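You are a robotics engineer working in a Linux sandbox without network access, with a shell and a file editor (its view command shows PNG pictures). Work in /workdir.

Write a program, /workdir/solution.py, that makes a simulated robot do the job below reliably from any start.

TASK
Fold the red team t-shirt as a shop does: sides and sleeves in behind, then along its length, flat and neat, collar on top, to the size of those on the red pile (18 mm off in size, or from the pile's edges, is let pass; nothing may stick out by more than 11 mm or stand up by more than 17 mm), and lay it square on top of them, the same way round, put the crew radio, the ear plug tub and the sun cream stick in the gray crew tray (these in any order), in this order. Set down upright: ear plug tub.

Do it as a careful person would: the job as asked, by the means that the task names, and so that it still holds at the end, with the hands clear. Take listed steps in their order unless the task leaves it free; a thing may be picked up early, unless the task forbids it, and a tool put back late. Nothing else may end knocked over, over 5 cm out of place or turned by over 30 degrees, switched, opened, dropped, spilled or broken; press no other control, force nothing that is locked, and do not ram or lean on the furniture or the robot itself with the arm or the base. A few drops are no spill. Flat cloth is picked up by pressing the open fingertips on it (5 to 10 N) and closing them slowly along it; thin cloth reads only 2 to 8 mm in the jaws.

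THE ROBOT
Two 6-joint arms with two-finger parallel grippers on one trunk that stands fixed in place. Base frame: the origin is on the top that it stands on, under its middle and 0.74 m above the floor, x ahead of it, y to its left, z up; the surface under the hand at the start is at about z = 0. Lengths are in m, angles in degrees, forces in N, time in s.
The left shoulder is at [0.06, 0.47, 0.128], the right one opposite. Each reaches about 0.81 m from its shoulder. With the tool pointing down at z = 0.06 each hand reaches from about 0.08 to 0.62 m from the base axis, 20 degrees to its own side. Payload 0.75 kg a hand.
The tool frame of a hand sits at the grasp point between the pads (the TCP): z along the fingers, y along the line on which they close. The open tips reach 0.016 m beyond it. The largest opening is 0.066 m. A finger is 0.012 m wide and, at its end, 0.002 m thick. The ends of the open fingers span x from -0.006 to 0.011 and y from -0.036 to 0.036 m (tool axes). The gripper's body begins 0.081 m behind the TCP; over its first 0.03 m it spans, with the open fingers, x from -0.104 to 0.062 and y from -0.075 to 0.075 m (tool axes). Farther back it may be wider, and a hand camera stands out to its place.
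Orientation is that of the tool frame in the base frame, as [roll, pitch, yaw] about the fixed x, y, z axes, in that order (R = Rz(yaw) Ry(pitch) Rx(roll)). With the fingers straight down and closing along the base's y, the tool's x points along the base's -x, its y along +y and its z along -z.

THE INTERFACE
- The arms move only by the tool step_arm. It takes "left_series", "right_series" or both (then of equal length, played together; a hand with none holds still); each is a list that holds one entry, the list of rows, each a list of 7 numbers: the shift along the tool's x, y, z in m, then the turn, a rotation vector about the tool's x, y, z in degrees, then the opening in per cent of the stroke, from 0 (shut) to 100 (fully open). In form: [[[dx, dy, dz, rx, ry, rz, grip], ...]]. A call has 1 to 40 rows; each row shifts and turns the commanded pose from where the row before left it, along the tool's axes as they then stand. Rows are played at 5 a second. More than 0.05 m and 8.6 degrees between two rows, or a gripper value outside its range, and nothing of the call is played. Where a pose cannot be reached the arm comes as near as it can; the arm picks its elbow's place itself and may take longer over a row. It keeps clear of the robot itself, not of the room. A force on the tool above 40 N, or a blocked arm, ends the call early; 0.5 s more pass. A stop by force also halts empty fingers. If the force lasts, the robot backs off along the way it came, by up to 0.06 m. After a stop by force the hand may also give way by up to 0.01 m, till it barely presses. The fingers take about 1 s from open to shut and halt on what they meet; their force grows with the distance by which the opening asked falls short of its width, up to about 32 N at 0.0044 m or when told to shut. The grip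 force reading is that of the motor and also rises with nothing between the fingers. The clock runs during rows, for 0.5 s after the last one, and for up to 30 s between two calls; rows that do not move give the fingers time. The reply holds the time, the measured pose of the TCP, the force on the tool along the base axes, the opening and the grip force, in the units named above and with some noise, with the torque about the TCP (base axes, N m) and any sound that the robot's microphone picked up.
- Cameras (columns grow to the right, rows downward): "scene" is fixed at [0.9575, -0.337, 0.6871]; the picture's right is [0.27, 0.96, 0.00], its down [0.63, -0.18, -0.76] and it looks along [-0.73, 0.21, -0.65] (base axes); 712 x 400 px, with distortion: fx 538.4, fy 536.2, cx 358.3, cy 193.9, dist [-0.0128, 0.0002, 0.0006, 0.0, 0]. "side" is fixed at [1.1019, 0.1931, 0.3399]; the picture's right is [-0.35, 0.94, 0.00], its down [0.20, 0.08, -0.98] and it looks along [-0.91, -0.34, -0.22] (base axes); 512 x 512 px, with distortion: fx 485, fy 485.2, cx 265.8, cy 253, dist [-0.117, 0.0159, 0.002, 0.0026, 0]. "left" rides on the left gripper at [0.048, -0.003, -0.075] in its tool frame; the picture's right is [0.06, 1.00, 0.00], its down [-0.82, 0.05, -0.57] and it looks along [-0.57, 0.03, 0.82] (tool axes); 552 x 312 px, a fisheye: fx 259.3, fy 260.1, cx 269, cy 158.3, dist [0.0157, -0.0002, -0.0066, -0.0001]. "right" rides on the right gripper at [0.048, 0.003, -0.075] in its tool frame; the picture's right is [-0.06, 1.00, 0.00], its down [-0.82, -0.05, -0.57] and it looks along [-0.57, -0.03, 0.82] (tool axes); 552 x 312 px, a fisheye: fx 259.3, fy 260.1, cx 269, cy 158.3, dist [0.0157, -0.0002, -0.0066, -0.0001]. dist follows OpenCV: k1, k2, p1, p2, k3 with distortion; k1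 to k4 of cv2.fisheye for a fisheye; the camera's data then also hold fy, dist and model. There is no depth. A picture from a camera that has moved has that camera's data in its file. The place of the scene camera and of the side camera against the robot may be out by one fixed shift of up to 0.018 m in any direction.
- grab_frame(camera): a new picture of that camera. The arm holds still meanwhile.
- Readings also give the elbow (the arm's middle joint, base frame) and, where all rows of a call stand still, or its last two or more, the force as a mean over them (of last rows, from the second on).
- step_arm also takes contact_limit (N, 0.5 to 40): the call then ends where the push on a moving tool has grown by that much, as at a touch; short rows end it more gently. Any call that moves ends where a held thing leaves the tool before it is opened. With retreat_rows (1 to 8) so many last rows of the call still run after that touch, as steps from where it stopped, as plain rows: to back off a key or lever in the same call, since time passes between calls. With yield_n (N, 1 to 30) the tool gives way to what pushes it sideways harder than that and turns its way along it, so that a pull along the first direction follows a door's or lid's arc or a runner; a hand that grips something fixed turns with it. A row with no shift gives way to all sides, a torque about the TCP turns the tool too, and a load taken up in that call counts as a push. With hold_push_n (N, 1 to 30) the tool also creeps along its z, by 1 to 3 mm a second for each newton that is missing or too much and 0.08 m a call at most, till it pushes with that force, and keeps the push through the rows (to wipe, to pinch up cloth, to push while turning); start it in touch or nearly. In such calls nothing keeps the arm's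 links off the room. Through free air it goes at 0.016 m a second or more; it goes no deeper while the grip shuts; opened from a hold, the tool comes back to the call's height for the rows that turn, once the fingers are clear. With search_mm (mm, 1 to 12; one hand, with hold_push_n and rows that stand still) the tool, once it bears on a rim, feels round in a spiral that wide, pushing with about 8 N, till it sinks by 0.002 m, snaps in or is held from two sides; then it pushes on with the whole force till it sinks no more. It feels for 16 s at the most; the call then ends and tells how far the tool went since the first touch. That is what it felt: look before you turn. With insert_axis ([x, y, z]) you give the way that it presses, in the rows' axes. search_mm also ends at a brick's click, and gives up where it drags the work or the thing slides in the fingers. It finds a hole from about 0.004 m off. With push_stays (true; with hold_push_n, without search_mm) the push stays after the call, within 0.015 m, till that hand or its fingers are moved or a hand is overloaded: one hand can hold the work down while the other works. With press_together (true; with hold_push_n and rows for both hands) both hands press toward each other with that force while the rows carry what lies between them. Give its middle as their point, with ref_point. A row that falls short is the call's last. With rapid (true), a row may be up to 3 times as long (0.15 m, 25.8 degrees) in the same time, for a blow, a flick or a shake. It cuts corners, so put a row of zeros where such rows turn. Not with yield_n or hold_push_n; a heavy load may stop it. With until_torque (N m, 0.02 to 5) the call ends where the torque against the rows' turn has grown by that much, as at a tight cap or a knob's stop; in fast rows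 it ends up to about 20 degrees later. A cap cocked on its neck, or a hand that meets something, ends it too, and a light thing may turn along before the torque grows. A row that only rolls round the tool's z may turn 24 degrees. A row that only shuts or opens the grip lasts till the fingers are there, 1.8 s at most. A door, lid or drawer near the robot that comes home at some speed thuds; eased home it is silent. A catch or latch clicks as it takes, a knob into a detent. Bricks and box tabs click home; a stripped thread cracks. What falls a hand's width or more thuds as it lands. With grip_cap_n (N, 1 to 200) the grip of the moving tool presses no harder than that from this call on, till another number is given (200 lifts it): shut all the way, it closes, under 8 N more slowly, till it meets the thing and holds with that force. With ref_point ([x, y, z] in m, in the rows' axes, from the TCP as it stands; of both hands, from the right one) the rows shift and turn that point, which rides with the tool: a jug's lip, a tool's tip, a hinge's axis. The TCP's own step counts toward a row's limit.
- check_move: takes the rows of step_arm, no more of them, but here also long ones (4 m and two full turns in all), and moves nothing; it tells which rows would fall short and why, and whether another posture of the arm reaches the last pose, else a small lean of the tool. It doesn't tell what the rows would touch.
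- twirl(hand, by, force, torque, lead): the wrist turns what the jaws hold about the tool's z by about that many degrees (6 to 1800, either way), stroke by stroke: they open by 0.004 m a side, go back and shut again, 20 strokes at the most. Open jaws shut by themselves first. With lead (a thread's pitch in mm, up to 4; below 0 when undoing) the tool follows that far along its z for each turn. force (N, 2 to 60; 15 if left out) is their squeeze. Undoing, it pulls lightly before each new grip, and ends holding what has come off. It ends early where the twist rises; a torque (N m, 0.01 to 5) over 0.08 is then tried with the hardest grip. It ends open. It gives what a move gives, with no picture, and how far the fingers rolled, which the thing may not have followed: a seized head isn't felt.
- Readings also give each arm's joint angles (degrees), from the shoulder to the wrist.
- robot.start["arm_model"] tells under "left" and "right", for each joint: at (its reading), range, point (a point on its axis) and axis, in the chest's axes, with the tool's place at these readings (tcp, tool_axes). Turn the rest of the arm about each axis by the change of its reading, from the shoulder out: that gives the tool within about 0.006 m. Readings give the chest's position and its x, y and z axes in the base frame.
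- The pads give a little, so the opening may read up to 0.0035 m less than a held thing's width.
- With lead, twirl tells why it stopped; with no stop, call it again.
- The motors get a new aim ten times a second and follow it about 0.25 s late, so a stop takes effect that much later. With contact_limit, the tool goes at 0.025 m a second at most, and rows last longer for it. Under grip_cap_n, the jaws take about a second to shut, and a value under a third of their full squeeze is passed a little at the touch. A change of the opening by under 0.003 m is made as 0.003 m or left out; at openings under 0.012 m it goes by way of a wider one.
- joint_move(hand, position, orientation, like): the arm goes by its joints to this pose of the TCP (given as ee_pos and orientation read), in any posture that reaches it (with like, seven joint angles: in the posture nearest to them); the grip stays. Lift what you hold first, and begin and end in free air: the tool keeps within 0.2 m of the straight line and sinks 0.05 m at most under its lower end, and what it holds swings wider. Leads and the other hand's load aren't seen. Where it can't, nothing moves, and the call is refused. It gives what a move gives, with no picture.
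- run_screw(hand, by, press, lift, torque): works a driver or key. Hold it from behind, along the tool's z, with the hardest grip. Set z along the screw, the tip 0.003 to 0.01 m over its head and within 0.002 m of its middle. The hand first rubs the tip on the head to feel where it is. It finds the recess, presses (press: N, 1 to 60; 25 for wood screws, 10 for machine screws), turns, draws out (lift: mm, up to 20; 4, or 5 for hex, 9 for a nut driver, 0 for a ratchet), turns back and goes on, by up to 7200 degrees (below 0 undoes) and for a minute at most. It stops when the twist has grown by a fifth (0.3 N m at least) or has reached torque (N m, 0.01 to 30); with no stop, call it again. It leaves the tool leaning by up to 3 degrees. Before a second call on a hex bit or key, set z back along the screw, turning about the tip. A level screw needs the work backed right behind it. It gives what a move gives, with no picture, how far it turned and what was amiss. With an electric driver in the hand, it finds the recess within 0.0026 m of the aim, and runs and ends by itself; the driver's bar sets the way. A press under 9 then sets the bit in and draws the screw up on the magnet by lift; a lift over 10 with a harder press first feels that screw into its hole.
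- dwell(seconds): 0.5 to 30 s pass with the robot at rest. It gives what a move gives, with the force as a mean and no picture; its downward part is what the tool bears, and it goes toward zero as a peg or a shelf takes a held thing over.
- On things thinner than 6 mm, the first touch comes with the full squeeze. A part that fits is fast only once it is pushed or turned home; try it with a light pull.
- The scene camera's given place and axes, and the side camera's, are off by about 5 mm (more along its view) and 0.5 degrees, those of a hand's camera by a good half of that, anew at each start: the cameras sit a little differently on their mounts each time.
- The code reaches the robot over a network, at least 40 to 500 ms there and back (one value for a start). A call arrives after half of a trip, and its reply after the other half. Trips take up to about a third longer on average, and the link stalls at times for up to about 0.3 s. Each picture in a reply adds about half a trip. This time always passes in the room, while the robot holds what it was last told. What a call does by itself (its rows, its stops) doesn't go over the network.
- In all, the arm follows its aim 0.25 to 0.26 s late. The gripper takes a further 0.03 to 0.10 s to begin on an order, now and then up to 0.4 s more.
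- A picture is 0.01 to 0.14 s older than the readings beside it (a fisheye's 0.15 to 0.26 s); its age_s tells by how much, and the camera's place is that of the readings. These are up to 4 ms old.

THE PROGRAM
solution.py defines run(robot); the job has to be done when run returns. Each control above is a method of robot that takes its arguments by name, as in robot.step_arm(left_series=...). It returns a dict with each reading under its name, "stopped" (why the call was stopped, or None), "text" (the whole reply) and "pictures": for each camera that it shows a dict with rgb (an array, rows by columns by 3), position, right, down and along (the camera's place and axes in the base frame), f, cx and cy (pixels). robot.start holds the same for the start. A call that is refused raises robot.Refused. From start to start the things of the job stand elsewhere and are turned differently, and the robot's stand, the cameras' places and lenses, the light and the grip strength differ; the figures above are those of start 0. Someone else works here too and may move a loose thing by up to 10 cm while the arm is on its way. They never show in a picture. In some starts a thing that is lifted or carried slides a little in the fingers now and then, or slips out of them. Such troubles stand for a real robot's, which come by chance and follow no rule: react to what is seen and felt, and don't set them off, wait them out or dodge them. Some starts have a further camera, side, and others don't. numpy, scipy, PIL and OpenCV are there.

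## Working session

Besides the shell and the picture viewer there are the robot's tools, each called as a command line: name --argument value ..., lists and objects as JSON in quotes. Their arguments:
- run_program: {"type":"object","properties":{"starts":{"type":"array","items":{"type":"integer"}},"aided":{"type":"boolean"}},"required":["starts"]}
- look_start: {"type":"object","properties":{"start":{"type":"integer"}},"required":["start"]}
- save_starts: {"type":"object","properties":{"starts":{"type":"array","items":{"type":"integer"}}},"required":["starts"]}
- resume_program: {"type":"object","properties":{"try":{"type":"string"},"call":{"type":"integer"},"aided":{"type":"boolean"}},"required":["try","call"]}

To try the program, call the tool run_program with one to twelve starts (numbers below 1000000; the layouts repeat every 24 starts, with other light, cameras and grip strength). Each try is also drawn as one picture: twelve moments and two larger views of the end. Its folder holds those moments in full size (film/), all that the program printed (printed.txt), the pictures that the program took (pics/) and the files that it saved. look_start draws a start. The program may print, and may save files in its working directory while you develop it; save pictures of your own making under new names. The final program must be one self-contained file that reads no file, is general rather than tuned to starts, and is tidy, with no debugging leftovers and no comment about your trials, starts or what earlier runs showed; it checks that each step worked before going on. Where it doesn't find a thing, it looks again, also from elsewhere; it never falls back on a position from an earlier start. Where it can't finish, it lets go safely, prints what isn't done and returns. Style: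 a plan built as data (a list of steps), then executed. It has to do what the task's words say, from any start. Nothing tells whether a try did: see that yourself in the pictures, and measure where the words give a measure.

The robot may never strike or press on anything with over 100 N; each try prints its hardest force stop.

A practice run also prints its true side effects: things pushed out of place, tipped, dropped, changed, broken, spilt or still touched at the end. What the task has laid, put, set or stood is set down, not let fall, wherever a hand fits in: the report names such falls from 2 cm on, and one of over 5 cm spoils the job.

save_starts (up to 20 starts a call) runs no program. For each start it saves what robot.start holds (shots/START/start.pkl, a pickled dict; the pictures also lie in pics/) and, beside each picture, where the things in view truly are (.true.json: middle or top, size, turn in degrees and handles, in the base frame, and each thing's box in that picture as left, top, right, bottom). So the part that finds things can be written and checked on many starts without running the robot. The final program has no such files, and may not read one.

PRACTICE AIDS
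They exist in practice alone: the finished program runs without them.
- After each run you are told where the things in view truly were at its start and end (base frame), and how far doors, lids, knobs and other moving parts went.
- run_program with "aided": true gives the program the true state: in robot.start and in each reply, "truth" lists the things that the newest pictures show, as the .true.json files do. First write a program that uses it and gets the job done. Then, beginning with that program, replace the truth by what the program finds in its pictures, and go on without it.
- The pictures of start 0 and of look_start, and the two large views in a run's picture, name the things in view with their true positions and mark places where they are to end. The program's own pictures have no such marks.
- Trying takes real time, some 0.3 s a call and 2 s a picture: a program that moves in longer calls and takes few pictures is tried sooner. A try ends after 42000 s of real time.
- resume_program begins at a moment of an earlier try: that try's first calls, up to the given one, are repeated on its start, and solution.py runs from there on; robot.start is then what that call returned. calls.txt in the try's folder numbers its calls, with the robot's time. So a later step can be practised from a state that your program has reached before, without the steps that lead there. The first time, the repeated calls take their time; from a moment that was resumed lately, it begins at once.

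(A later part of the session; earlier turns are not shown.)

View /workdir/runs/134_start541/film.png

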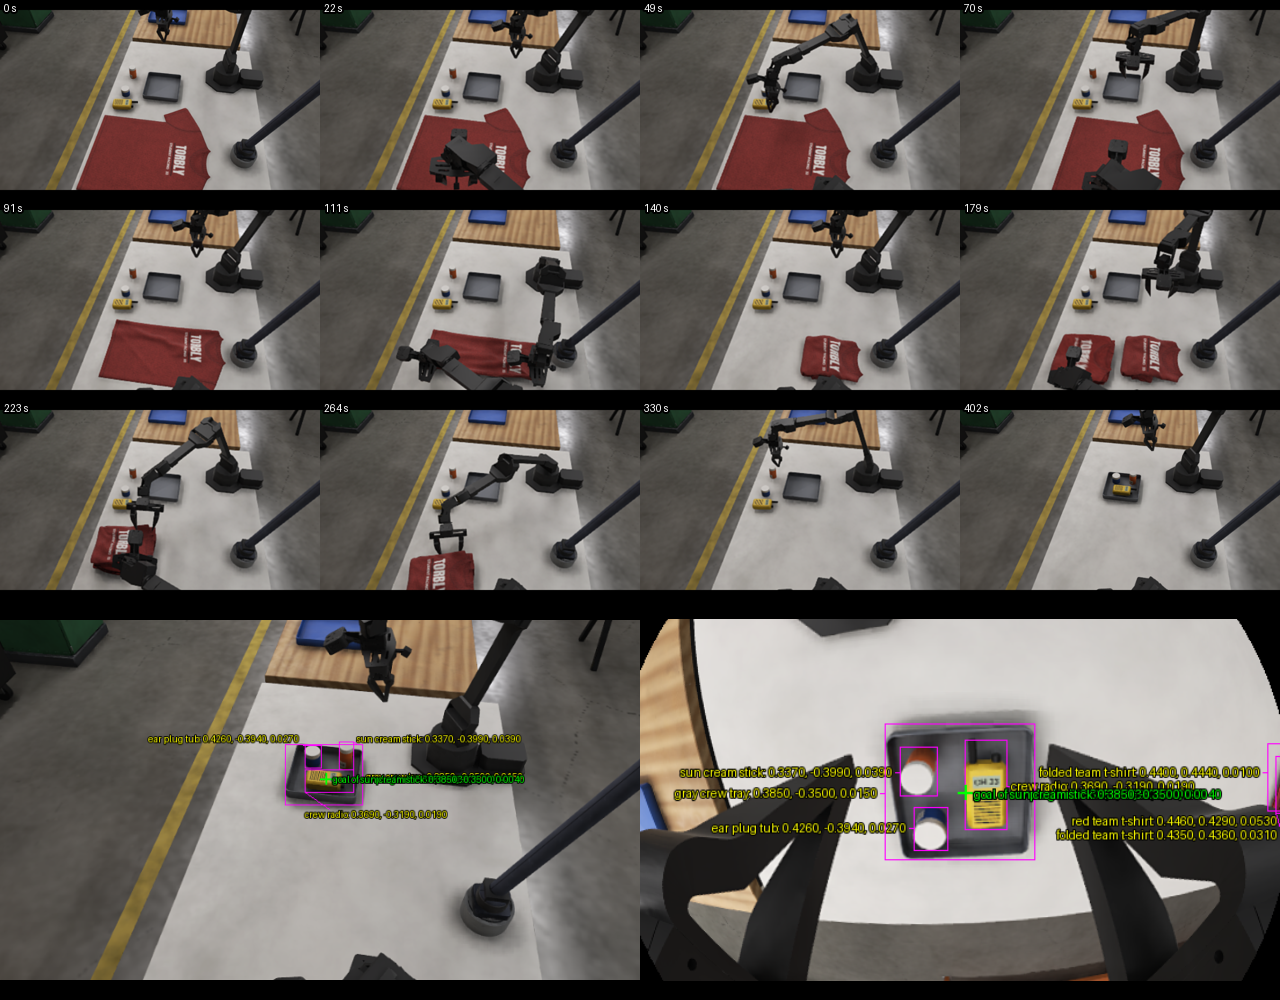

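```bash
cd /workdir; export OMP_NUM_THREADS=1; ls runs/133_start528/film; python3 - <<'E'
import cv2,numpy as np
ims=[]
for s in (528,529,536,537,538,532):
    im=cv2.imread(f'runs/133_start{s}/film.png')[700:920,640:]; cv2.putText(im,str(s),(4,20),0,.7,(255,0,0),2); ims.append(im)
cv2.imwrite('view/b.png',np.vstack([np.hstack(ims[i:i+2]) for i in (0,2,4)]))
E
cat dev/mt.py; cat dev/b.sh; cat dev/x_res.py; cat dev/mkst2.py; cat dev/x_t2.py; cat dev/runner.py
```

```text
00_0s.png
01_21s.png
02_45s.png
03_70s.png
04_89s.png
05_111s.png
06_153s.png
07_192s.png
08_237s.png
09_302s.png
10_380s.png
11_469s.png
# mt.py run out cols scale n1 n2 ... | a-b : montage of right-hand pictures
import sys,glob,cv2,os,numpy as np
d=glob.glob('/workdir/runs/'+sys.argv[1]+'*')[0]; cols=int(sys.argv[3]); sc=float(sys.argv[4]); ims=[]
rg=[[int(x) for x in a.split('-')] for a in sys.argv[5:]]
for f in sorted(glob.glob(d+'/pics/*.png')):
    n=int(os.path.basename(f).split('_')[0])
    if any(r[0]<=n<=r[-1] for r in rg):
        im=cv2.resize(cv2.imread(f),(int(552*sc),int(312*sc)),interpolation=cv2.INTER_AREA); cv2.putText(im,str(n),(2,14),0,0.5,(0,255,255),1); ims.append(im)
print(len(ims))
while len(ims)%cols: ims.append(np.zeros_like(ims[0]))
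cv2.imwrite('/workdir/view/'+sys.argv[2]+'.png',np.vstack([np.hstack(ims[i:i+cols]) for i in range(0,len(ims),cols)]))
#!/bin/bash
# b.sh 'settings' [checkpoint.json] [extra.py]
cd /workdir
cat src/[0-9]*.py dev/runner.py > solution.py
if [ -n "$2" ]; then echo "CK = json.loads(r'''$(cat $2)''')" >> solution.py; python3 -c "import json;print('resume at call',json.load(open('$2'))['call'])"; fi
echo "$1" >> solution.py
if [ -n "$3" ]; then cat $3 >> solution.py; fi
python3 -m py_compile solution.py; date
CAL={197: [[0.011596900236237245, 0.008308598289700627, -0.004647172402446947, 0.4106175760420906, -0.05567601609258981, -0.0939333626971466], [-0.4791026270155589, -0.3180274770719738, 0.628430278221619, 1.1054587945737335, -0.23565068800417152, -2.3301617493386693, -0.000943006083228037, -0.0008951818329526978, -0.0008549096514246852, -0.0004729192175140854, -0.001841700910169212, 0.0011407237205666699, -0.39232594738882, -0.04526288874547147, 0.021811709209058852], [-0.2686201446749595, -0.11219962320427784, 0.254462366158106, 1.2482770922174278, 0.48897532963275847, -0.1504813495247996, -0.001137305722916238, 0.0006596320093820751, -0.0002287642780239357, 0.0003342645384563379, -0.0019443165715181904, 0.0006121069608046682, 0.19637325902905847, -0.3702574718906508, 0.03584172690336885]], 199: [[0.008534824936833881, 0.0014584783116893805, -0.008778480738003733, 0.360334883968869, 0.08477282458211771, -0.4936046706735943], [-0.7222242718455519, 0.05499046973554124, -0.017718667640588104, 3.4683453252053624, 0.45984126987310664, 0.6230575090210155, -0.0002746109642823408, -0.0012569755486508294, -0.00014717929482311974, 0.0016687700929908606, -0.00024075032418337957, -0.0020448153537278115, -0.19751666806336013, 0.2514339720267399, 0.006064716093307633], [0.4937502394859903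, -0.014692379088877888, -0.24688467246828075, -0.19760868766151263, -0.9586534685684799, 2.779627905766405, -0.0012861103968612377, 0.0012143993812744809, -0.0004437820560662524, -0.0007038878670700618, -0.0018594519103067092, -7.967895789399898e-05, -0.10343669485792173, -0.0862187458105986, 0.04950339870373808]]}

def run(robot):
    _wrap()
    s = 197 if robot.start['time_s'] > 200 else 199
    rig = Rig(Counted(robot, 0)); job = Job(rig)
    rig.scene_errors = np.array(CAL[s][0])
    for h, e in zip(HANDS, CAL[s][1:]):
        a = rig.arms[h]; a.errors = np.array(e); rig.resume_from_reading(a); a.pose = a.pose._replace(opening=0)
    def see(tag):
        say(rig, tag); snap(rig); rig.look('left'); rig.look('right'); truths(rig)
    see('held')
    out = heading(0); base = {h: a.pose.tip.copy() for h, a in rig.arms.items()}
    for group in (((0.004, 0, 0.019), (0.012, 0, 0.026), (0.022, 0.006, None)), ((0.03, 0.03, None),), ((0.025, 0.12, None),)):
        rig.move({h: [Pose(base[h] + away * out + rise * UP, None, o) for away, rise, o in group] for h in HANDS}, speed=0.12)
        see(str(group[-1]))
    rig.park(); see('parked')
    pickle.dump(VIEWS, open('v.pkl', 'wb'))
import sys; sys.path.insert(0,'/workdir/dev')
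from rp import *
from numpy import array
S=pickle.load(open('/workdir/dev/states.pkl','rb'))
for nm in sys.argv[1:]:
    d='/workdir/runs/'+nm; ck=json.load(open(d+'/ck_fetch.json')); L=open(d+'/log.txt').read().split('== lay')[1]
    m=re.findall(r'work_cloth #(\d+) t=(\S+)',L)[-2]
    S[float(m[1])]=dict(name=nm,scene=ck['scene'],errors=[ck[h]['errors'] for h in HANDS],pile=[float(x) for x in astuple(eval(ck['job']['pile']))],shirt=[float(x) for x in eval(ck['job']['shirt']).values()])
    print(nm,m)
pickle.dump(S,open('/workdir/dev/states.pkl','wb'))
ST=json.loads(r"""{"291": {"cal": [[0.006335912793878186, 0.01067752373054728, -0.0002549313127939777, 0.35862019802602463, 0.15424464379117905, 0.13887386967586898], [0.9104003321879409, -0.40738955838685614, 0.44948189648195996, -2.750286032748961, -1.498214543235933, -0.4036260753039392, -0.00017655057373169774, 0.0028006379221831882, -6.678110984074061e-05, 0.0018911536010790242, 0.0009582317483909107, -0.0053652080876866026, -0.2326964616978076, -0.48674353234823303, -0.022330503911375768], [-1.0074522013194385, -0.020327969137274332, -0.3458615627850061, 3.6264103784565416, -1.2571237998434817, -1.6022371211042366, -0.0008608282348885098, -0.0031137426158585777, 0.0004329299516238254, 0.0004602889798040409, -0.00029041027096149907, -0.0011334531000721847, 0.13391759714413756, 0.21106972673438887, -0.00303369621579305]], "tray": [0.3399169845092964, -0.2981690128633875, 0.004685909334437244], "places": {"sun cream stick": [0.29227012931533713, -0.34504394642982955, 0], "ear plug tub": [0.37889597024309823, -0.3420404286845413, 0], "crew radio": [0.5189106383622414, -0.22082466232638237, 175.1134320786516]}}, "299": {"cal": [[0.004721911937167111, 0.010768116894955278, 0.004546457972148435, -0.050586836551390464, -0.40942222799112094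, 0.023697598024164157], [-0.42359137161750726, -0.5037430464936778, 0.8957674614012889, 0.2597292982745337, -1.546966104441086, -1.8509018907514276, 0.0034510099569281956, -0.0015608383596527494, -2.475616564819629e-06, -0.0010875314464443007, 0.0001157588977996747, 0.00010560679587341884, -0.37715151280865133, -0.0692820052621012, -0.011285970344322155], [0.5876828874715134, 0.1179847815245078, -0.32610899611351774, -2.7228615820057143, -0.8380337962937116, -3.7987208269198196, -0.004276617640429561, 0.0012500928445244805, -0.0012474367038224179, -0.0003887683852581533, -0.001122921906275796, 0.0016808365287934708, -0.3020383534889561, -0.0051768180066323844, -0.0008822689976241562]], "tray": [0.3356562176437163, -0.30117159780083863, -0.20429767825803175], "places": {"sun cream stick": [0.28983722433648434, -0.3468163374958842, 0], "ear plug tub": [0.5307619513913462, -0.28947331665231957, 0], "crew radio": [0.5406368322778194, -0.22092181102886158, 2.6688023938340706]}}}""")

run0 = run
def run(robot):
    if robot.start["time_s"] < 1: return run0(robot)
    _wrap(); g = globals()
    st = '291' if 410 < robot.start['time_s'] < 430 else '299'; S = ST[st]
    rig = Rig(Counted(robot, 0)); job = Job(rig); rig.scene_errors = np.array(S['cal'][0])
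    for h, e in zip(HANDS, S['cal'][1:]):
        a = rig.arms[h]; a.errors = np.array(e); rig.resume_from_reading(a)
    a = rig.arms['right']; job.tray = Frame(*S['tray'])
    job.places = {t.name: Place(Frame(*S['places'][t.name]), t.shapes[0]) for t in THINGS}
    def tr(tag):
        rig.look('scene'); P('  ##', tag, [(t['name'][-5:], mm(t['centre']), t['yaw'], t.get('tilt')) for t in rig.robot.merged.values() if any(k in t['name'] for k in ('stick', 'tub', 'radio'))])
    r0, c0 = g['raise_hand'], g['check_hold']
    def r(rig, hand): r0(rig, hand); tr('raised')
    def c(job, thing): rig.look('right'); tr('hold'); c0(job, thing)
    g['raise_hand'], g['check_hold'] = r, c
    try:
        try:
            if st == '291' and robot.start['time_s'] < 416:
                move_thing(job, RADIO, job.tray.shifted(*RADIO.slot), TRAY_FLOOR)
            elif st == '299' and robot.start['time_s'] < 400:
                a.pose = a.pose._replace(opening=0); t0, l0 = g['take'], g['lift']; g['take'] = g['lift'] = lambda *a: None
                try: move_thing(job, TUB, job.tray.shifted(*TUB.slot), TRAY_FLOOR)
                finally: g['take'], g['lift'] = t0, l0
            elif st == '299':
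                job.places[TUB.name] = Place(BARE_SPOT, TUB.shapes[1])
        except Failed as e: P('trouble', e)
        raise_hand(rig, 'right'); rig.jump('right', a.rest_pose)
        P('== TUB'); put_in_tray(job, TUB); P('== RADIO'); put_in_tray(job, RADIO); P('== CHECK'); check_tray(job); tr('end')
    except Failed as e: P('Not done', e)
    pickle.dump(VIEWS, open('v.pkl', 'wb'))

# ======================= dev runner =======================
import pickle, json, time, sys
from numpy import array
np.set_printoptions(linewidth=200, suppress=True, precision=4)
T0 = time.time(); VIEWS = []; CK = None; ONLY = None; STOP = None; SNAP = True; VERBOSE = True; SIDES = ('length', 'lay')
LOG = open('log.txt', 'w')
def P(*a):
    print(*a, file=LOG, flush=True)
    if str(a[0]).startswith(('Not done', '   REFUSED')): print(*a, flush=True)
def mm(x): return np.round(np.asarray(x, float) * 1e3).astype(int).tolist()
def fr(f): return f'({f.x*1e3:.0f},{f.y*1e3:.0f},{f.yaw:.1f})' if f else 'None'
def sh(s): return f'{fr(s.frame)} len {s.length*1e3:.0f} skew {s.skew*1e3:.0f} ' + ' '.join(f'{k}:{mm(v)}' for k, v in s.edges.items())
class Counted:
    def __init__(s, robot, n=0): s._r = robot; s.n = n; s.start = robot.start; s.Refused = robot.Refused; s.truth = robot.start.get('truth'); s.merged = {}
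    def __getattr__(s, name):
        f = getattr(s._r, name)
        def g(*a, **k):
            s.n += 1
            try: r = f(*a, **k)
            except s._r.Refused as e: P('   REFUSED', name, e); raise
            if r.get('truth'):
                s.truth = r['truth']
                if r.get('pictures'): s.merged.update({(t['name'], 'folded' in t['name'] and t['centre'][2] > 0.02): t for t in r['truth'] if 'centre' in t})
            if r.get('stopped') or 'out of reach' in r['text']: P('   STOP', s.n, name, r.get('stopped'), '|', r['text'][:300].replace('\n', ' '))
            if r.get('sound') or r.get('heard'): P('   SOUND', s.n, r.get('sound') or r.get('heard'))
            return r
        return g
def say(rig, tag, hands=HANDS):
    L = rig.reply
    P(f"   {tag} #{rig.robot.n} t={L['time_s']:.1f} " + ' | '.join(f"{h[0]} {mm(rig.where(h).tip)} e{mm(rig.where(h).tip-rig.arms[h].pose.tip)} F{np.round(L[h+'_ft_force']).astype(int).tolist()} w{L[h+'_width']*1e3:.1f}" for h in hands))
def _wrap():
    g = globals()
    pp0 = g['push_pile']
    def pp(job, face, push, longest):
        P(f'   PUSH way {face.way} len {min(longest, push.length)*1e3:.0f}/{push.length*1e3:.0f} bend {push.first:.1f} {push.last:.1f} slant {push.slant:.1f} from {fr(job.pile)}'); pp0(job, face, push, longest); P('      -> pile', fr(job.pile))
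    g['push_pile'] = pp
    look0, play0, fs0, fp0, st0, mo0 = Rig.look, Rig.play, g['fit_shirt'], g['fit_place'], g['spot_thing'], g['match_outline']
    def look(rig, camera):
        v = look0(rig, camera); p, A = v.place(); c = dict(v.picture); c['position'] = p; c['right'], c['down'], c['along'] = A.T; c['name'] = camera; c['truth'] = rig.robot.truth; c['call'] = rig.robot.n
        VIEWS.append(c); return v
    def play(rig, rows, **o):
        r = play0(rig, rows, **o)
        if VERBOSE and min(p[-1].tip[2] for p in rows.values()) < 0.075 or any(rig.arms[h].pose.opening == 0 for h in rows): say(rig, sys._getframe(3).f_code.co_name[:10] if sys._getframe(2).f_code.co_name == 'move' else sys._getframe(1).f_code.co_name[:10], list(rows))
        return r
    def fs(views, guess):
        f = fs0(views, guess); P(f'   shirt guess {sh(guess)}\n   shirt fit   {sh(f.values)} misfit {f.misfit:.1f} seen {f.seen:.2f} [view {len(VIEWS)-1}]'); return f
    def fp(views, colour, outline, guess):
        f = fp0(views, colour, outline, guess); P(f"   {'pile' if colour is RED else 'tray'} guess {fr(guess)} fit {fr(f.values)} misfit {f.misfit:.1f} seen {f.seen:.2f} [view {len(VIEWS)-1}]"); return f
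    def st(view, thing):
        r = st0(view, thing); P(f"   spot {thing.name} {fr(r.frame) + ('' if r.shape is thing.shapes[0] else ' LYING') if r else None} [view {len(VIEWS)-1}]"); return r
    def mo(*a, **k):
        r = mo0(*a, **k); P(f'   match {fr(r[0])} {r[1]:.2f}'); return r
    Rig.look, Rig.play, g['fit_shirt'], g['fit_place'], g['spot_thing'], g['match_outline'] = look, play, fs, fp, st, mo
def snap(rig, cams=('scene', 'side')):
    for c in cams:
        if c in rig.robot.start['pictures'] or c == 'scene':
            try: rig.look(c)
            except rig.robot.Refused: pass
def save(job, name, done):
    rig = job.rig
    with np.printoptions(precision=17, suppress=False):
        d = dict(call=rig.robot.n, done=sorted(x for x in done if x), scene=rig.scene_errors.tolist(), job={k: repr(getattr(job, k)) for k in ('shirt', 'pile', 'pile_home')})
    for h, a in rig.arms.items():
        d[h] = dict(errors=a.errors.tolist(), aim=[x.tolist() for x in a.aim], pose=[a.pose.tip.tolist(), a.pose.axes.tolist(), float(a.pose.opening)], trend=a.trend.tolist())
    json.dump(d, open(f'ck_{name}.json', 'w'))
def load(job, d):
    rig = job.rig; rig.scene_errors = np.array(d['scene'])
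    for h, a in rig.arms.items():
        e = d[h]; a.errors = np.array(e['errors']); a.aim = tuple(np.array(x) for x in e['aim']); a.pose = Pose(np.array(e['pose'][0]), np.array(e['pose'][1]), e['pose'][2]); a.trend = np.array(e['trend']); a.aim_guessed = False
    for k, v in d['job'].items(): setattr(job, k, eval(v))
def truths(rig):
    for t in rig.robot.merged.values():
        if t['name'] == 'red team t-shirt': P('   TRUE shirt corners', [mm(p) for p in t['corners']], 'own', [mm(p) for p in t['own_corners']], 'neck', mm(t['neck']), 'top', t['top_z'])
        elif any(k in t['name'] for k in ('folded', 'pile', 'tray', 'radio', 'tub', 'stick')) and 'centre' in t: P('   TRUE', t['name'], mm(t['centre']), t.get('yaw'), t.get('tilt', ''))
def run(robot):
    _wrap()
    job, done = Job(Rig(Counted(robot, CK['call'] if CK else 0))), {None}
    if CK: load(job, CK); done |= set(CK['done'])
    for step in PLAN:
        if step.name in done or (ONLY and step.name not in ONLY): continue
        if step.needs not in done and not ONLY: P('Not done:', step.what); continue
        P(f"== {step.name} t={job.rig.reply['time_s']:.0f} real={time.time()-T0:.0f} call={job.rig.robot.n}"); VIEWS.clear(); ok = True
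        try:
            perform(job, step); done.add(step.name)
        except (Failed, robot.Refused) as trouble:
            P(f'Not done: {step.what} ({trouble})'); ok = False; snap(job.rig); let_go(job.rig)
        finally:
            if step.name in SIDES and job.shirt: sides(job)
            if SNAP and step.name not in ('shirt', 'pile', 'stick', 'tub', 'radio'): snap(job.rig); truths(job.rig)
            pickle.dump(VIEWS, open(step.name + '.pkl', 'wb')); save(job, step.name, done)
        if step.name == 'shirt' and ok: P('   open shirt', sh(job.shirt))
        if step.name == STOP or (not ok and STOP): break
    P(f"== end t={job.rig.reply['time_s']:.0f} real={time.time()-T0:.0f} call={job.rig.robot.n}")
def sides(job, near=True):
    """low views of the shirt from both sides and from the collar end"""
    rig, s = job.rig, job.shirt; f = s.frame; z = s.level + 0.035
    mid = min(s.length, 0.3) / 2
    try:
        look_from(rig, {h: Pose(f.at(mid, a.side * 0.22, z + 0.12), tool_axes(f.yaw - 90 * a.side, 0), STROKE) for h, a in rig.arms.items()})
        look_from(rig, {h: Pose(f.at(mid, a.side * 0.19, z + 0.03), tool_axes(f.yaw - 90 * a.side, 25), STROKE) for h, a in rig.arms.items()})
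        rig.move({h: [Pose(f.at(mid, a.side * 0.22, z + 0.14))] for h, a in rig.arms.items()}, speed=TRAVEL)
        rig.park()
        if s.level:
            look_from(rig, {'left': Pose(f.at(-0.10, 0, z + 0.1), tool_axes(f.yaw, 0), STROKE)})
            look_from(rig, {'left': Pose(f.at(-0.09, 0, z + 0.03), tool_axes(f.yaw, 22), STROKE)})
            rig.move({'left': [Pose(f.at(-0.09, 0, z + 0.15))]}, speed=TRAVEL); rig.park(['left'])
    except Failed as e: P('   sides failed', e)
```

View /workdir/view/b.png

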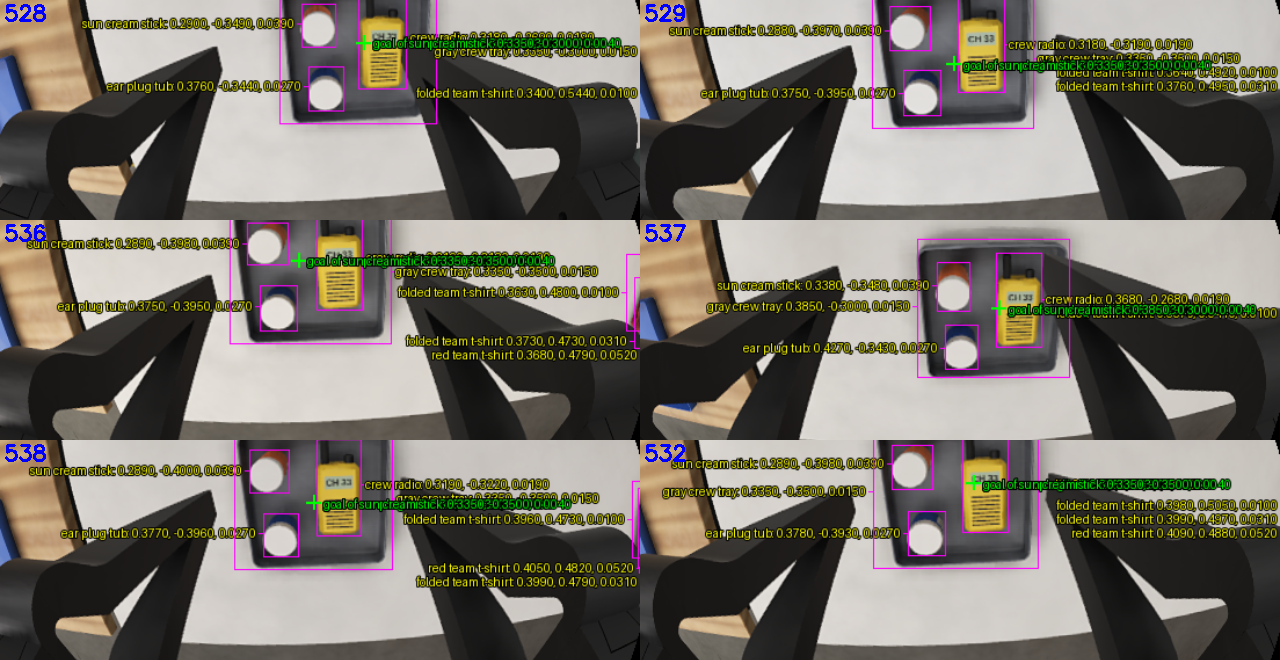

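```bash
cd /workdir; cat src/30_vision.py; sed -n 1,200p src/40_calibrate.py
```

```text
# ---------------------------------------------------------------- pictures

Colour = namedtuple("Colour", "hue hue_spread saturation value dark_channel contrast")
RED = Colour(-3, 13, (0.36, 1), (0.15, 2), 1, 1.25)
ORANGE = Colour(18, 7, (0.5, 1), (0.25, 2), 2, 1.7)
YELLOW = Colour(49, 10, (0.45, 1), (0.3, 2), 2, 1.3)
BLUE = Colour(225, 25, (0.33, 1), (0.16, 2), 0, 1.7)
GRAY = Colour(222, 45, (0.04, 0.25), (0.22, 0.8), 1, 1.15)


class View:
    """A picture with its camera, whose place is corrected by what is known of the errors."""

    def __init__(self, rig, camera, picture):
        self.rig, self.camera, self.picture = rig, camera, picture
        rgb = cv2.GaussianBlur(picture["rgb"].astype(np.float32), (0, 0), 0.8)
        self.rgb = rgb / np.median(rgb[rgb.min(-1) >= np.percentile(rgb.min(-1), 85)], 0)   # the table is white
        self.hsv = cv2.cvtColor(self.rgb, cv2.COLOR_RGB2HSV)
        self.given = (np.asarray(picture["position"], float),
                      np.column_stack([picture["right"], picture["down"], picture["along"]]))
        if camera in HANDS:
            arm = rig.arms[camera]
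            tcp, axes = arm.read(rig.reply)
            self.joints = arm.inverse(tcp, axes)
            self.given = axes.T @ (self.given[0] - tcp), axes.T @ self.given[1]
        self.focal = np.array([picture["f"], picture.get("fy", picture["f"])])
        self.centre = np.array([picture["cx"], picture["cy"]])
        self.lens = np.asarray(picture.get("dist", np.zeros(5)), float)
        self.fisheye = picture.get("model") == "fisheye"

    def place(self, errors=None):
        """The camera's true position and axes."""
        position, axes = self.given
        if self.camera not in HANDS:
            errors = self.rig.scene_errors if errors is None else errors
            return position + errors[:3], axes @ turn(errors[3:])
        arm = self.rig.arms[self.camera]
        errors = arm.errors if errors is None else errors
        tcp, tool = arm.true_tcp(self.joints, errors)
        return tcp + tool @ (position + errors[9:12]), tool @ turn(errors[12:15]) @ axes

    def rays(self, pixels):
        """Unit rays through pixels, in the camera's axes."""
        flat = (np.asarray(pixels, float).reshape(-1, 2) - self.centre) / self.focal
        if not len(flat):
            return np.zeros((0, 3))
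        if not self.fisheye:
            flat = cv2.undistortPoints(flat[:, None], np.eye(3), self.lens)[:, 0]
            return unit(np.c_[flat, np.ones(len(flat))])
        angle = radius = np.linalg.norm(flat, axis=1)
        for _ in range(6):
            angle = radius / np.polyval([*self.lens[3::-1], 1], angle ** 2)
        return np.c_[unit(flat) * np.sin(angle)[:, None], np.cos(angle)]

    def pixels(self, points):
        """Pixels of points in the base frame; far outside the picture for those behind the camera."""
        position, axes = self.place()
        own = (np.asarray(points, float) - position) @ axes
        angle = np.arctan2(np.linalg.norm(own[..., :2], axis=-1), own[..., 2])[..., None]
        if self.fisheye:
            flat = unit(own[..., :2]) * angle * np.polyval([*self.lens[3::-1], 1], angle ** 2)
        else:
            k1, k2, p1, p2, k3 = self.lens
            a, b = np.moveaxis(own[..., :2] / np.maximum(own[..., 2:], 1e-3), -1, 0)
            r2 = a * a + b * b
            gain = np.polyval([k3, k2, k1, 1], r2)
            flat = np.stack([a * gain + 2 * p1 * a * b + p2 * (r2 + 2 * a * a),
                             b * gain + 2 * p2 * a * b + p1 * (r2 + 2 * b * b)], -1)
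        return np.where(angle < (1.3 if self.fisheye else 0.85), flat * self.focal + self.centre, -1e4)

    def on_level(self, rays, z, errors=None):
        """Where rays meet the level z."""
        position, axes = self.place(errors)
        rays = rays @ axes.T
        return position[:2] + rays[:, :2] * ((z - position[2]) / np.minimum(rays[:, 2], -0.02))[:, None]

    def sample(self, image, points):
        """Values of an image of this view at points of the base frame; 0 outside it."""
        pixels = self.pixels(points).astype(np.float32)
        return cv2.remap(image.astype(np.float32), pixels[..., 0], pixels[..., 1], cv2.INTER_LINEAR)

    def pale(self):
        return (self.hsv[..., 1] < 0.2) & (self.hsv[..., 2] > 0.45)

    def mask(self, colour):
        """Where the picture has this colour, with what the colour encloses."""
        hue, saturation, value = np.moveaxis(self.hsv, -1, 0)
        inside = np.abs((hue - colour.hue + 180) % 360 - 180) < colour.hue_spread
        for level, (low, high) in ((saturation, colour.saturation), (value, colour.value)):
            inside &= (low <= level) & (level <= high)
        return ndimage.binary_fill_holes(ndimage.binary_opening(inside))

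    def edge(self, colour):
        """Pixels, to a fraction, where a colour ends against something paler, and their outward ways."""
        mask = self.mask(colour)
        contours = cv2.findContours(mask.astype(np.uint8), cv2.RETR_EXTERNAL, cv2.CHAIN_APPROX_NONE)[0]
        pixels = np.vstack([np.zeros((0, 2), int)] + [c[:, 0] for c in contours if len(c) > 30])
        slope = np.gradient(cv2.GaussianBlur(mask.astype(np.float32), (0, 0), 2.0))
        outward = -unit(np.stack(slope[::-1], -1)[pixels[:, 1], pixels[:, 0]])
        steps = np.arange(-5, 6.01, 0.25)
        across = pixels[:, None] + steps[:, None] * outward[:, None]
        light = ndimage.map_coordinates(self.rgb[..., colour.dark_channel], [across[..., 1], across[..., 0]], order=1)
        inside, outside = light[:, :8], light[:, -10:]
        clear = ((outside.mean(1) > np.maximum(0.33, colour.contrast * inside.mean(1))) & (inside.min(1) > 0)
                 & (outside.min(1) > 0.8 * outside.mean(1)))
        rise = np.gradient(light, axis=1)
        rise = np.maximum(rise - 0.5 * rise.max(1, keepdims=True), 0)
        return (pixels + outward * ((rise * steps).sum(1) / (rise.sum(1) + 1e-9))[:, None])[clear], outward[clear]


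def look_from(rig, poses):
    """Bring the hands to these poses and take a picture with each."""
    rig.move({hand: [pose] for hand, pose in poses.items()}, speed=TRAVEL, rest=2)
    return [rig.look(hand) for hand in poses]


# ---------------------------------------------------------------- outlines
# An outline has one row for each corner, clockwise as seen from above:
# its place, and the lowest and highest level at which the thing is that wide.

Fit = namedtuple("Fit", "values misfit seen")


def prism(corners, low, high):
    return np.c_[corners, np.broadcast_to([low, high], (len(corners), 2))]


def placed(outline, frame):
    return np.c_[frame.to_table(outline[:, :2]), outline[:, 2:]]


def match_outline(views, colour, outline, yaws, taken=()):
    """The rough place of a large thing and how well it matches there, 1 at best.

    It is not sought inside the outlines that other things have taken.
    """
    step, corner, half = 0.005, np.array([-0.5, -1.2]), 110
    x, y = np.meshgrid(corner[0] + step * np.arange(360), corner[1] + step * np.arange(480), indexing="ij")
    grid = np.stack([x, y, np.full_like(x, outline[:, 3].mean())], -1)
    evidence = np.clip(sum(view.sample(np.where(view.mask(colour), 1, -1 * view.pale()), grid) for view in views), -1, 1)

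    def filled(image, cells, value):
        return cv2.fillPoly(image, [np.round(cells[:, ::-1]).astype(np.int32)], value)

    for other in taken:
        filled(evidence, (other[:, :2] - corner) / step, -1)
    matches = []
    for yaw in yaws:
        inside = filled(np.zeros((2 * half, 2 * half), np.float32), placed(outline, Frame(0, 0, yaw))[:, :2] / step + half, 1)
        template = 2 * inside - cv2.dilate(inside, np.ones((9, 9), np.uint8))
        scores = cv2.matchTemplate(evidence, template, cv2.TM_CCORR) / np.abs(template).sum()
        cell = np.array(np.unravel_index(scores.argmax(), scores.shape))
        matches.append((Frame(*(corner + step * (cell + half)), yaw), scores.max()))
    return max(matches, key=lambda match: match[1])


def fit_outline(views, colour, outline_for, start, spread):
    """Fit the values of outline_for to where the colour ends in the views.

    Also gives the median misfit in mm and the share of the outline that is seen where it should be.
    """
    level, edges = outline_for(start)[:, 2:].mean(), []
    for view in views:
        pixels, outward = view.edge(colour)
        rays = view.rays(pixels)
        points = view.on_level(rays, level)
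        outward = unit(view.on_level(view.rays(pixels + outward), level) - points)
        keep = rays @ view.place()[1][2] < -0.5
        edges.append((view, rays[keep], points[keep], outward[keep]))

    def normals(outline):
        return unit(np.roll(outline, -1, 0) - outline)[:, 1::-1] * [-1, 1]

    def pairs_at(values):
        outline = outline_for(values)
        levels = np.minimum(outline, np.roll(outline, -1, 0))[:, 2:]
        sides, crossings = [], []
        for view, rays, points, outward in edges:
            distances = side_distances(points, outline[:, :2]) + (outward @ normals(outline[:, :2]).T < 0.7)
            keep, side = distances.min(1) < 0.035, distances.argmin(1)
            sides.append(side[keep])
            crossings.append(np.stack([view.on_level(rays[keep], z) for z in levels[side[keep]].T], 1))
        return np.concatenate(sides), np.concatenate(crossings)

    def residuals_for(values):
        side, crossings = pairs_at(values)

        def residuals(values):
            corners = outline_for(values)[:, :2]
            return 1000 * ((crossings - corners[side, None]) * normals(corners)[side, None]).sum(-1).min(1)
        return residuals

    values, misfit = robust_fit(residuals_for, start, spread, [20, 20, 14, 10, 7, 5, 4, 3, 2, 2, 1.5, 1.5])
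    close = pairs_at(values)[1][np.abs(misfit) < 4].reshape(-1, 2)
    if len(close) < 20:
        return Fit(values, np.inf, 0.0)
    gaps = np.linalg.norm(points_along(outline_for(values)[:, :2])[:, None] - close, axis=-1).min(1)
    return Fit(values, np.median(np.abs(misfit)), np.mean(gaps < 0.006))


def fit_place(views, colour, outline, guess):
    """Fit a rigid outline. The fit's values are its frame."""
    fit = fit_outline(views, colour, lambda values: placed(outline, Frame(*values)), astuple(guess), [0.03, 0.03, 20])
    return fit._replace(values=Frame(*fit.values))


# ---------------------------------------------------------------- the shirt as it lies

# One half of the shirt's pattern: u from the collar's tips to the hem, v across.
HALF_PATTERN = np.array([(0.0175, 0), (0.0155, 0.0241), (0.0088, 0.0469), (0, 0.0573), (0.0125, 0.0705),
                         (0.0503, 0.1688), (0.1198, 0.2854), (0.2239, 0.2199), (0.2067, 0.182), (0.5036, 0.182)])
SHIRT_LENGTH, BODY_HALF_WIDTH = HALF_PATTERN[-1]
SLEEVE_HALF_WIDTH = HALF_PATTERN[:, 1].max()
SHOULDER_U = 0.025
CLOTH_Z = 0.003
FOLD_HEIGHT = 0.016


@dataclass
class Shirt:
    """The shirt on a level, with its frame between the collar's tips.

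    edges holds for each side that is folded in (1 left, -1 right) how far its fold lies
    from the frame's axis at the shoulder, half way down and at the far end.
    """
    frame: Frame
    length: float = SHIRT_LENGTH
    edges: dict = field(default_factory=dict)
    skew: float = 0.0
    level: float = 0.0

    def stations(self):
        return np.linspace(SHOULDER_U, self.length, 3)

    def edge(self, side, u):
        return np.interp(u, self.stations(), self.edges[side])

    def own_outline(self):
        doubled = self.length < 0.75 * SHIRT_LENGTH
        halves = []
        for side in (1, -1):
            half = prism(HALF_PATTERN, CLOTH_Z, CLOTH_Z)
            if side in self.edges:
                top = FOLD_HEIGHT * (2 if doubled else 1) - 0.006
                half = np.vstack([half[:5], prism(np.c_[self.stations(), self.edges[side]], 0.006, top)])
            half[-1, 0] = self.length + side * self.skew
            halves.append(half * [1, side, 1, 1] + [0, 0, self.level, self.level])
        return np.vstack([halves[0], halves[1][:0:-1]])

    def outline(self):
        return placed(self.own_outline(), self.frame)

    def values(self):
        return np.concatenate([astuple(self.frame), [self.length, self.skew], *self.edges.values()])

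    def with_values(self, values):
        return replace(self, frame=Frame(*values[:3]), length=values[3], skew=values[4],
                       edges=dict(zip(self.edges, values[5:].reshape(-1, 3))))

    def centred(self):
        """The same shirt with its axis midway between two side folds."""
        if len(self.edges) < 2:
            return self
        line = np.polyfit(self.stations(), (self.edges[1] - self.edges[-1]) / 2, 1)
        frame = Frame(*self.frame.at(0, line[1])[:2], self.frame.yaw + np.degrees(line[0]))
        edges = {side: edge - side * np.polyval(line, self.stations()) for side, edge in self.edges.items()}
        return replace(self, frame=frame, edges=edges, skew=self.skew + line[0] * self.edges[1][-1])


def fit_shirt(views, guess):
    """Fit the place and the folds of a shirt. The fit's values are that shirt."""
    spread = [0.02, 0.02, 4, 0.02, 0.004] + [0.008] * 3 * len(guess.edges)
    fit = fit_outline(views, RED, lambda values: guess.with_values(values).outline(), guess.values(), spread)
    return fit._replace(values=guess.with_values(fit.values).centred())


def find_shirt(job, expected):
    """Look at the shirt from both sides, and from elsewhere if need be, and note how it lies."""
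    rig, views = job.rig, []
    for shift, height, yaw in ((0, 0.22, 90), (-0.08, 0.26, 50), (0.06, 0.18, 100)):
        poses = {}
        for hand, arm in rig.arms.items():
            v = 0.06 + (expected.edges[arm.side][1] if arm.side in expected.edges else BODY_HALF_WIDTH)
            poses[hand] = Pose(expected.frame.at(expected.length / 2 + shift, arm.side * v, height),
                               tool_axes(expected.frame.yaw - arm.side * yaw, 8), STROKE)
        views += look_from(rig, poses)
        fit = fit_shirt(views, expected)
        if fit.seen < 0.6:
            yaws = expected.frame.yaw + np.arange(-20, 21, 4)
            frame, _ = match_outline(views, RED, expected.own_outline(), yaws, [placed(PILE_OUTLINE, job.pile)])
            fit = fit_shirt(views, replace(expected, frame=frame))
        if fit.seen >= 0.6:
            job.shirt = fit.values
            return job.shirt
    raise Failed("the shirt does not have the outline that it should have")


# ---------------------------------------------------------------- calibration on the open shirt

# Looks for the left hand, mirrored for the right: u, v, height, yaw, lean, roll.
SEARCH_LOOKS = [(0.20, 0.18, 0.24, -20, -10, 0), (0.34, 0.24, 0.26, -60, -5, 0), (0.20, 0.36, 0.28, 0, -10, 0)]
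CALIBRATION_LOOKS = [(0.10, 0.14, 0.22, 0, -15, 0), (0.16, 0.20, 0.13, 35, 0, 0), (0.05, 0.06, 0.08, 0, 0, 0),
                     (0.16, 0.16, 0.12, -40, 0, 22), (0.26, 0.20, 0.17, -85, 0, 0), (0.36, 0.22, 0.10, -110, 10, 0),
                     (0.38, 0.16, 0.09, -20, 15, -20), (0.30, 0.14, 0.18, 10, 5, 0)]


def look_with_each_hand(rig, frame, looks):
    views = []
    for hand, arm in rig.arms.items():
        for u, v, z, yaw, lean, roll in looks:
            axes = tool_axes(frame.yaw + yaw * arm.side, lean, roll * arm.side)
            views += look_from(rig, {hand: Pose(frame.at(u, v * arm.side, z), axes, STROKE)})
        rig.park([hand])
    return views


def calibrate(rig, views, rough):
    """Fit the open shirt's frame and the errors of both arms and the scene camera to the shirt's outline."""
    count, pattern = len(Arm.ERROR_SPREAD), Shirt(rough).own_outline()[:, :2]
    share = {"left": slice(3, 3 + count), "right": slice(3 + count, 3 + 2 * count), "scene": slice(3 + 2 * count, None)}
    edges = [(view, view.rays(view.edge(RED)[0][::4])) for view in views]

    def residuals_for(x):
        pairs = []
        for view, rays in edges:
            errors = x[share[view.camera]]
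            distances = side_distances(Frame(*x[:3]).to_own(view.on_level(rays, CLOTH_Z, errors)), pattern)
            keep = (distances.min(1) < 0.04) & (rays @ view.place(errors)[1][2] < -0.35)
            pairs.append((view, rays[keep], distances.argmin(1)[keep]))

        def residuals(x):
            corners = np.c_[Frame(*x[:3]).to_table(pattern), np.full(len(pattern), CLOTH_Z)]
            out = []
            for view, rays, side in pairs:
                position, axes = view.place(x[share[view.camera]])
                planes = unit(np.cross(corners - position, np.roll(corners, -1, 0) - position)) @ axes
                out.append((rays * planes[side]).sum(1) * view.focal[0])
            return np.concatenate(out)
        return residuals

    spread = np.r_[0.05, 0.05, 5, Arm.ERROR_SPREAD, Arm.ERROR_SPREAD, [0.012] * 3, [0.5] * 3]
    start = np.r_[astuple(rough), np.zeros(len(spread) - 3)]
    x, misfit = robust_fit(residuals_for, start, spread, [16, 16, 12, 8, 8, 6, 4, 4, 3, 2, 2, 1.5, 1, 1, 0.7, 0.7, 0.7])
    if len(misfit) < 400 or np.median(np.abs(misfit)) > 0.5:
        return None
    rig.scene_errors = x[share["scene"]]
    for arm in rig.arms.values():
        joints = arm.joints_for(arm.pose)
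        arm.errors = x[share[arm.name]]
        tcp, axes = arm.true_tcp(joints)
        arm.pose = Pose(tcp + TIP * axes[:, 2], axes, arm.pose.opening)
    return Frame(*x[:3])


def find_open_shirt(job):
    rig, base = job.rig, Frame(0, 0, 0)
    for hand, arm in rig.arms.items():
        rig.jump(hand, arm.rest_pose)
    for look in SEARCH_LOOKS:
        views = [rig.look("scene")] + look_with_each_hand(rig, base, [look])
        rough, score = match_outline(views, RED, Shirt(base).own_outline(), range(-30, 31, 3))
        frame = score > 0.5 and calibrate(rig, views + look_with_each_hand(rig, rough, CALIBRATION_LOOKS), rough)
        if frame:
            job.shirt = Shirt(frame)
            return
    raise Failed("no open shirt is to be seen")
```

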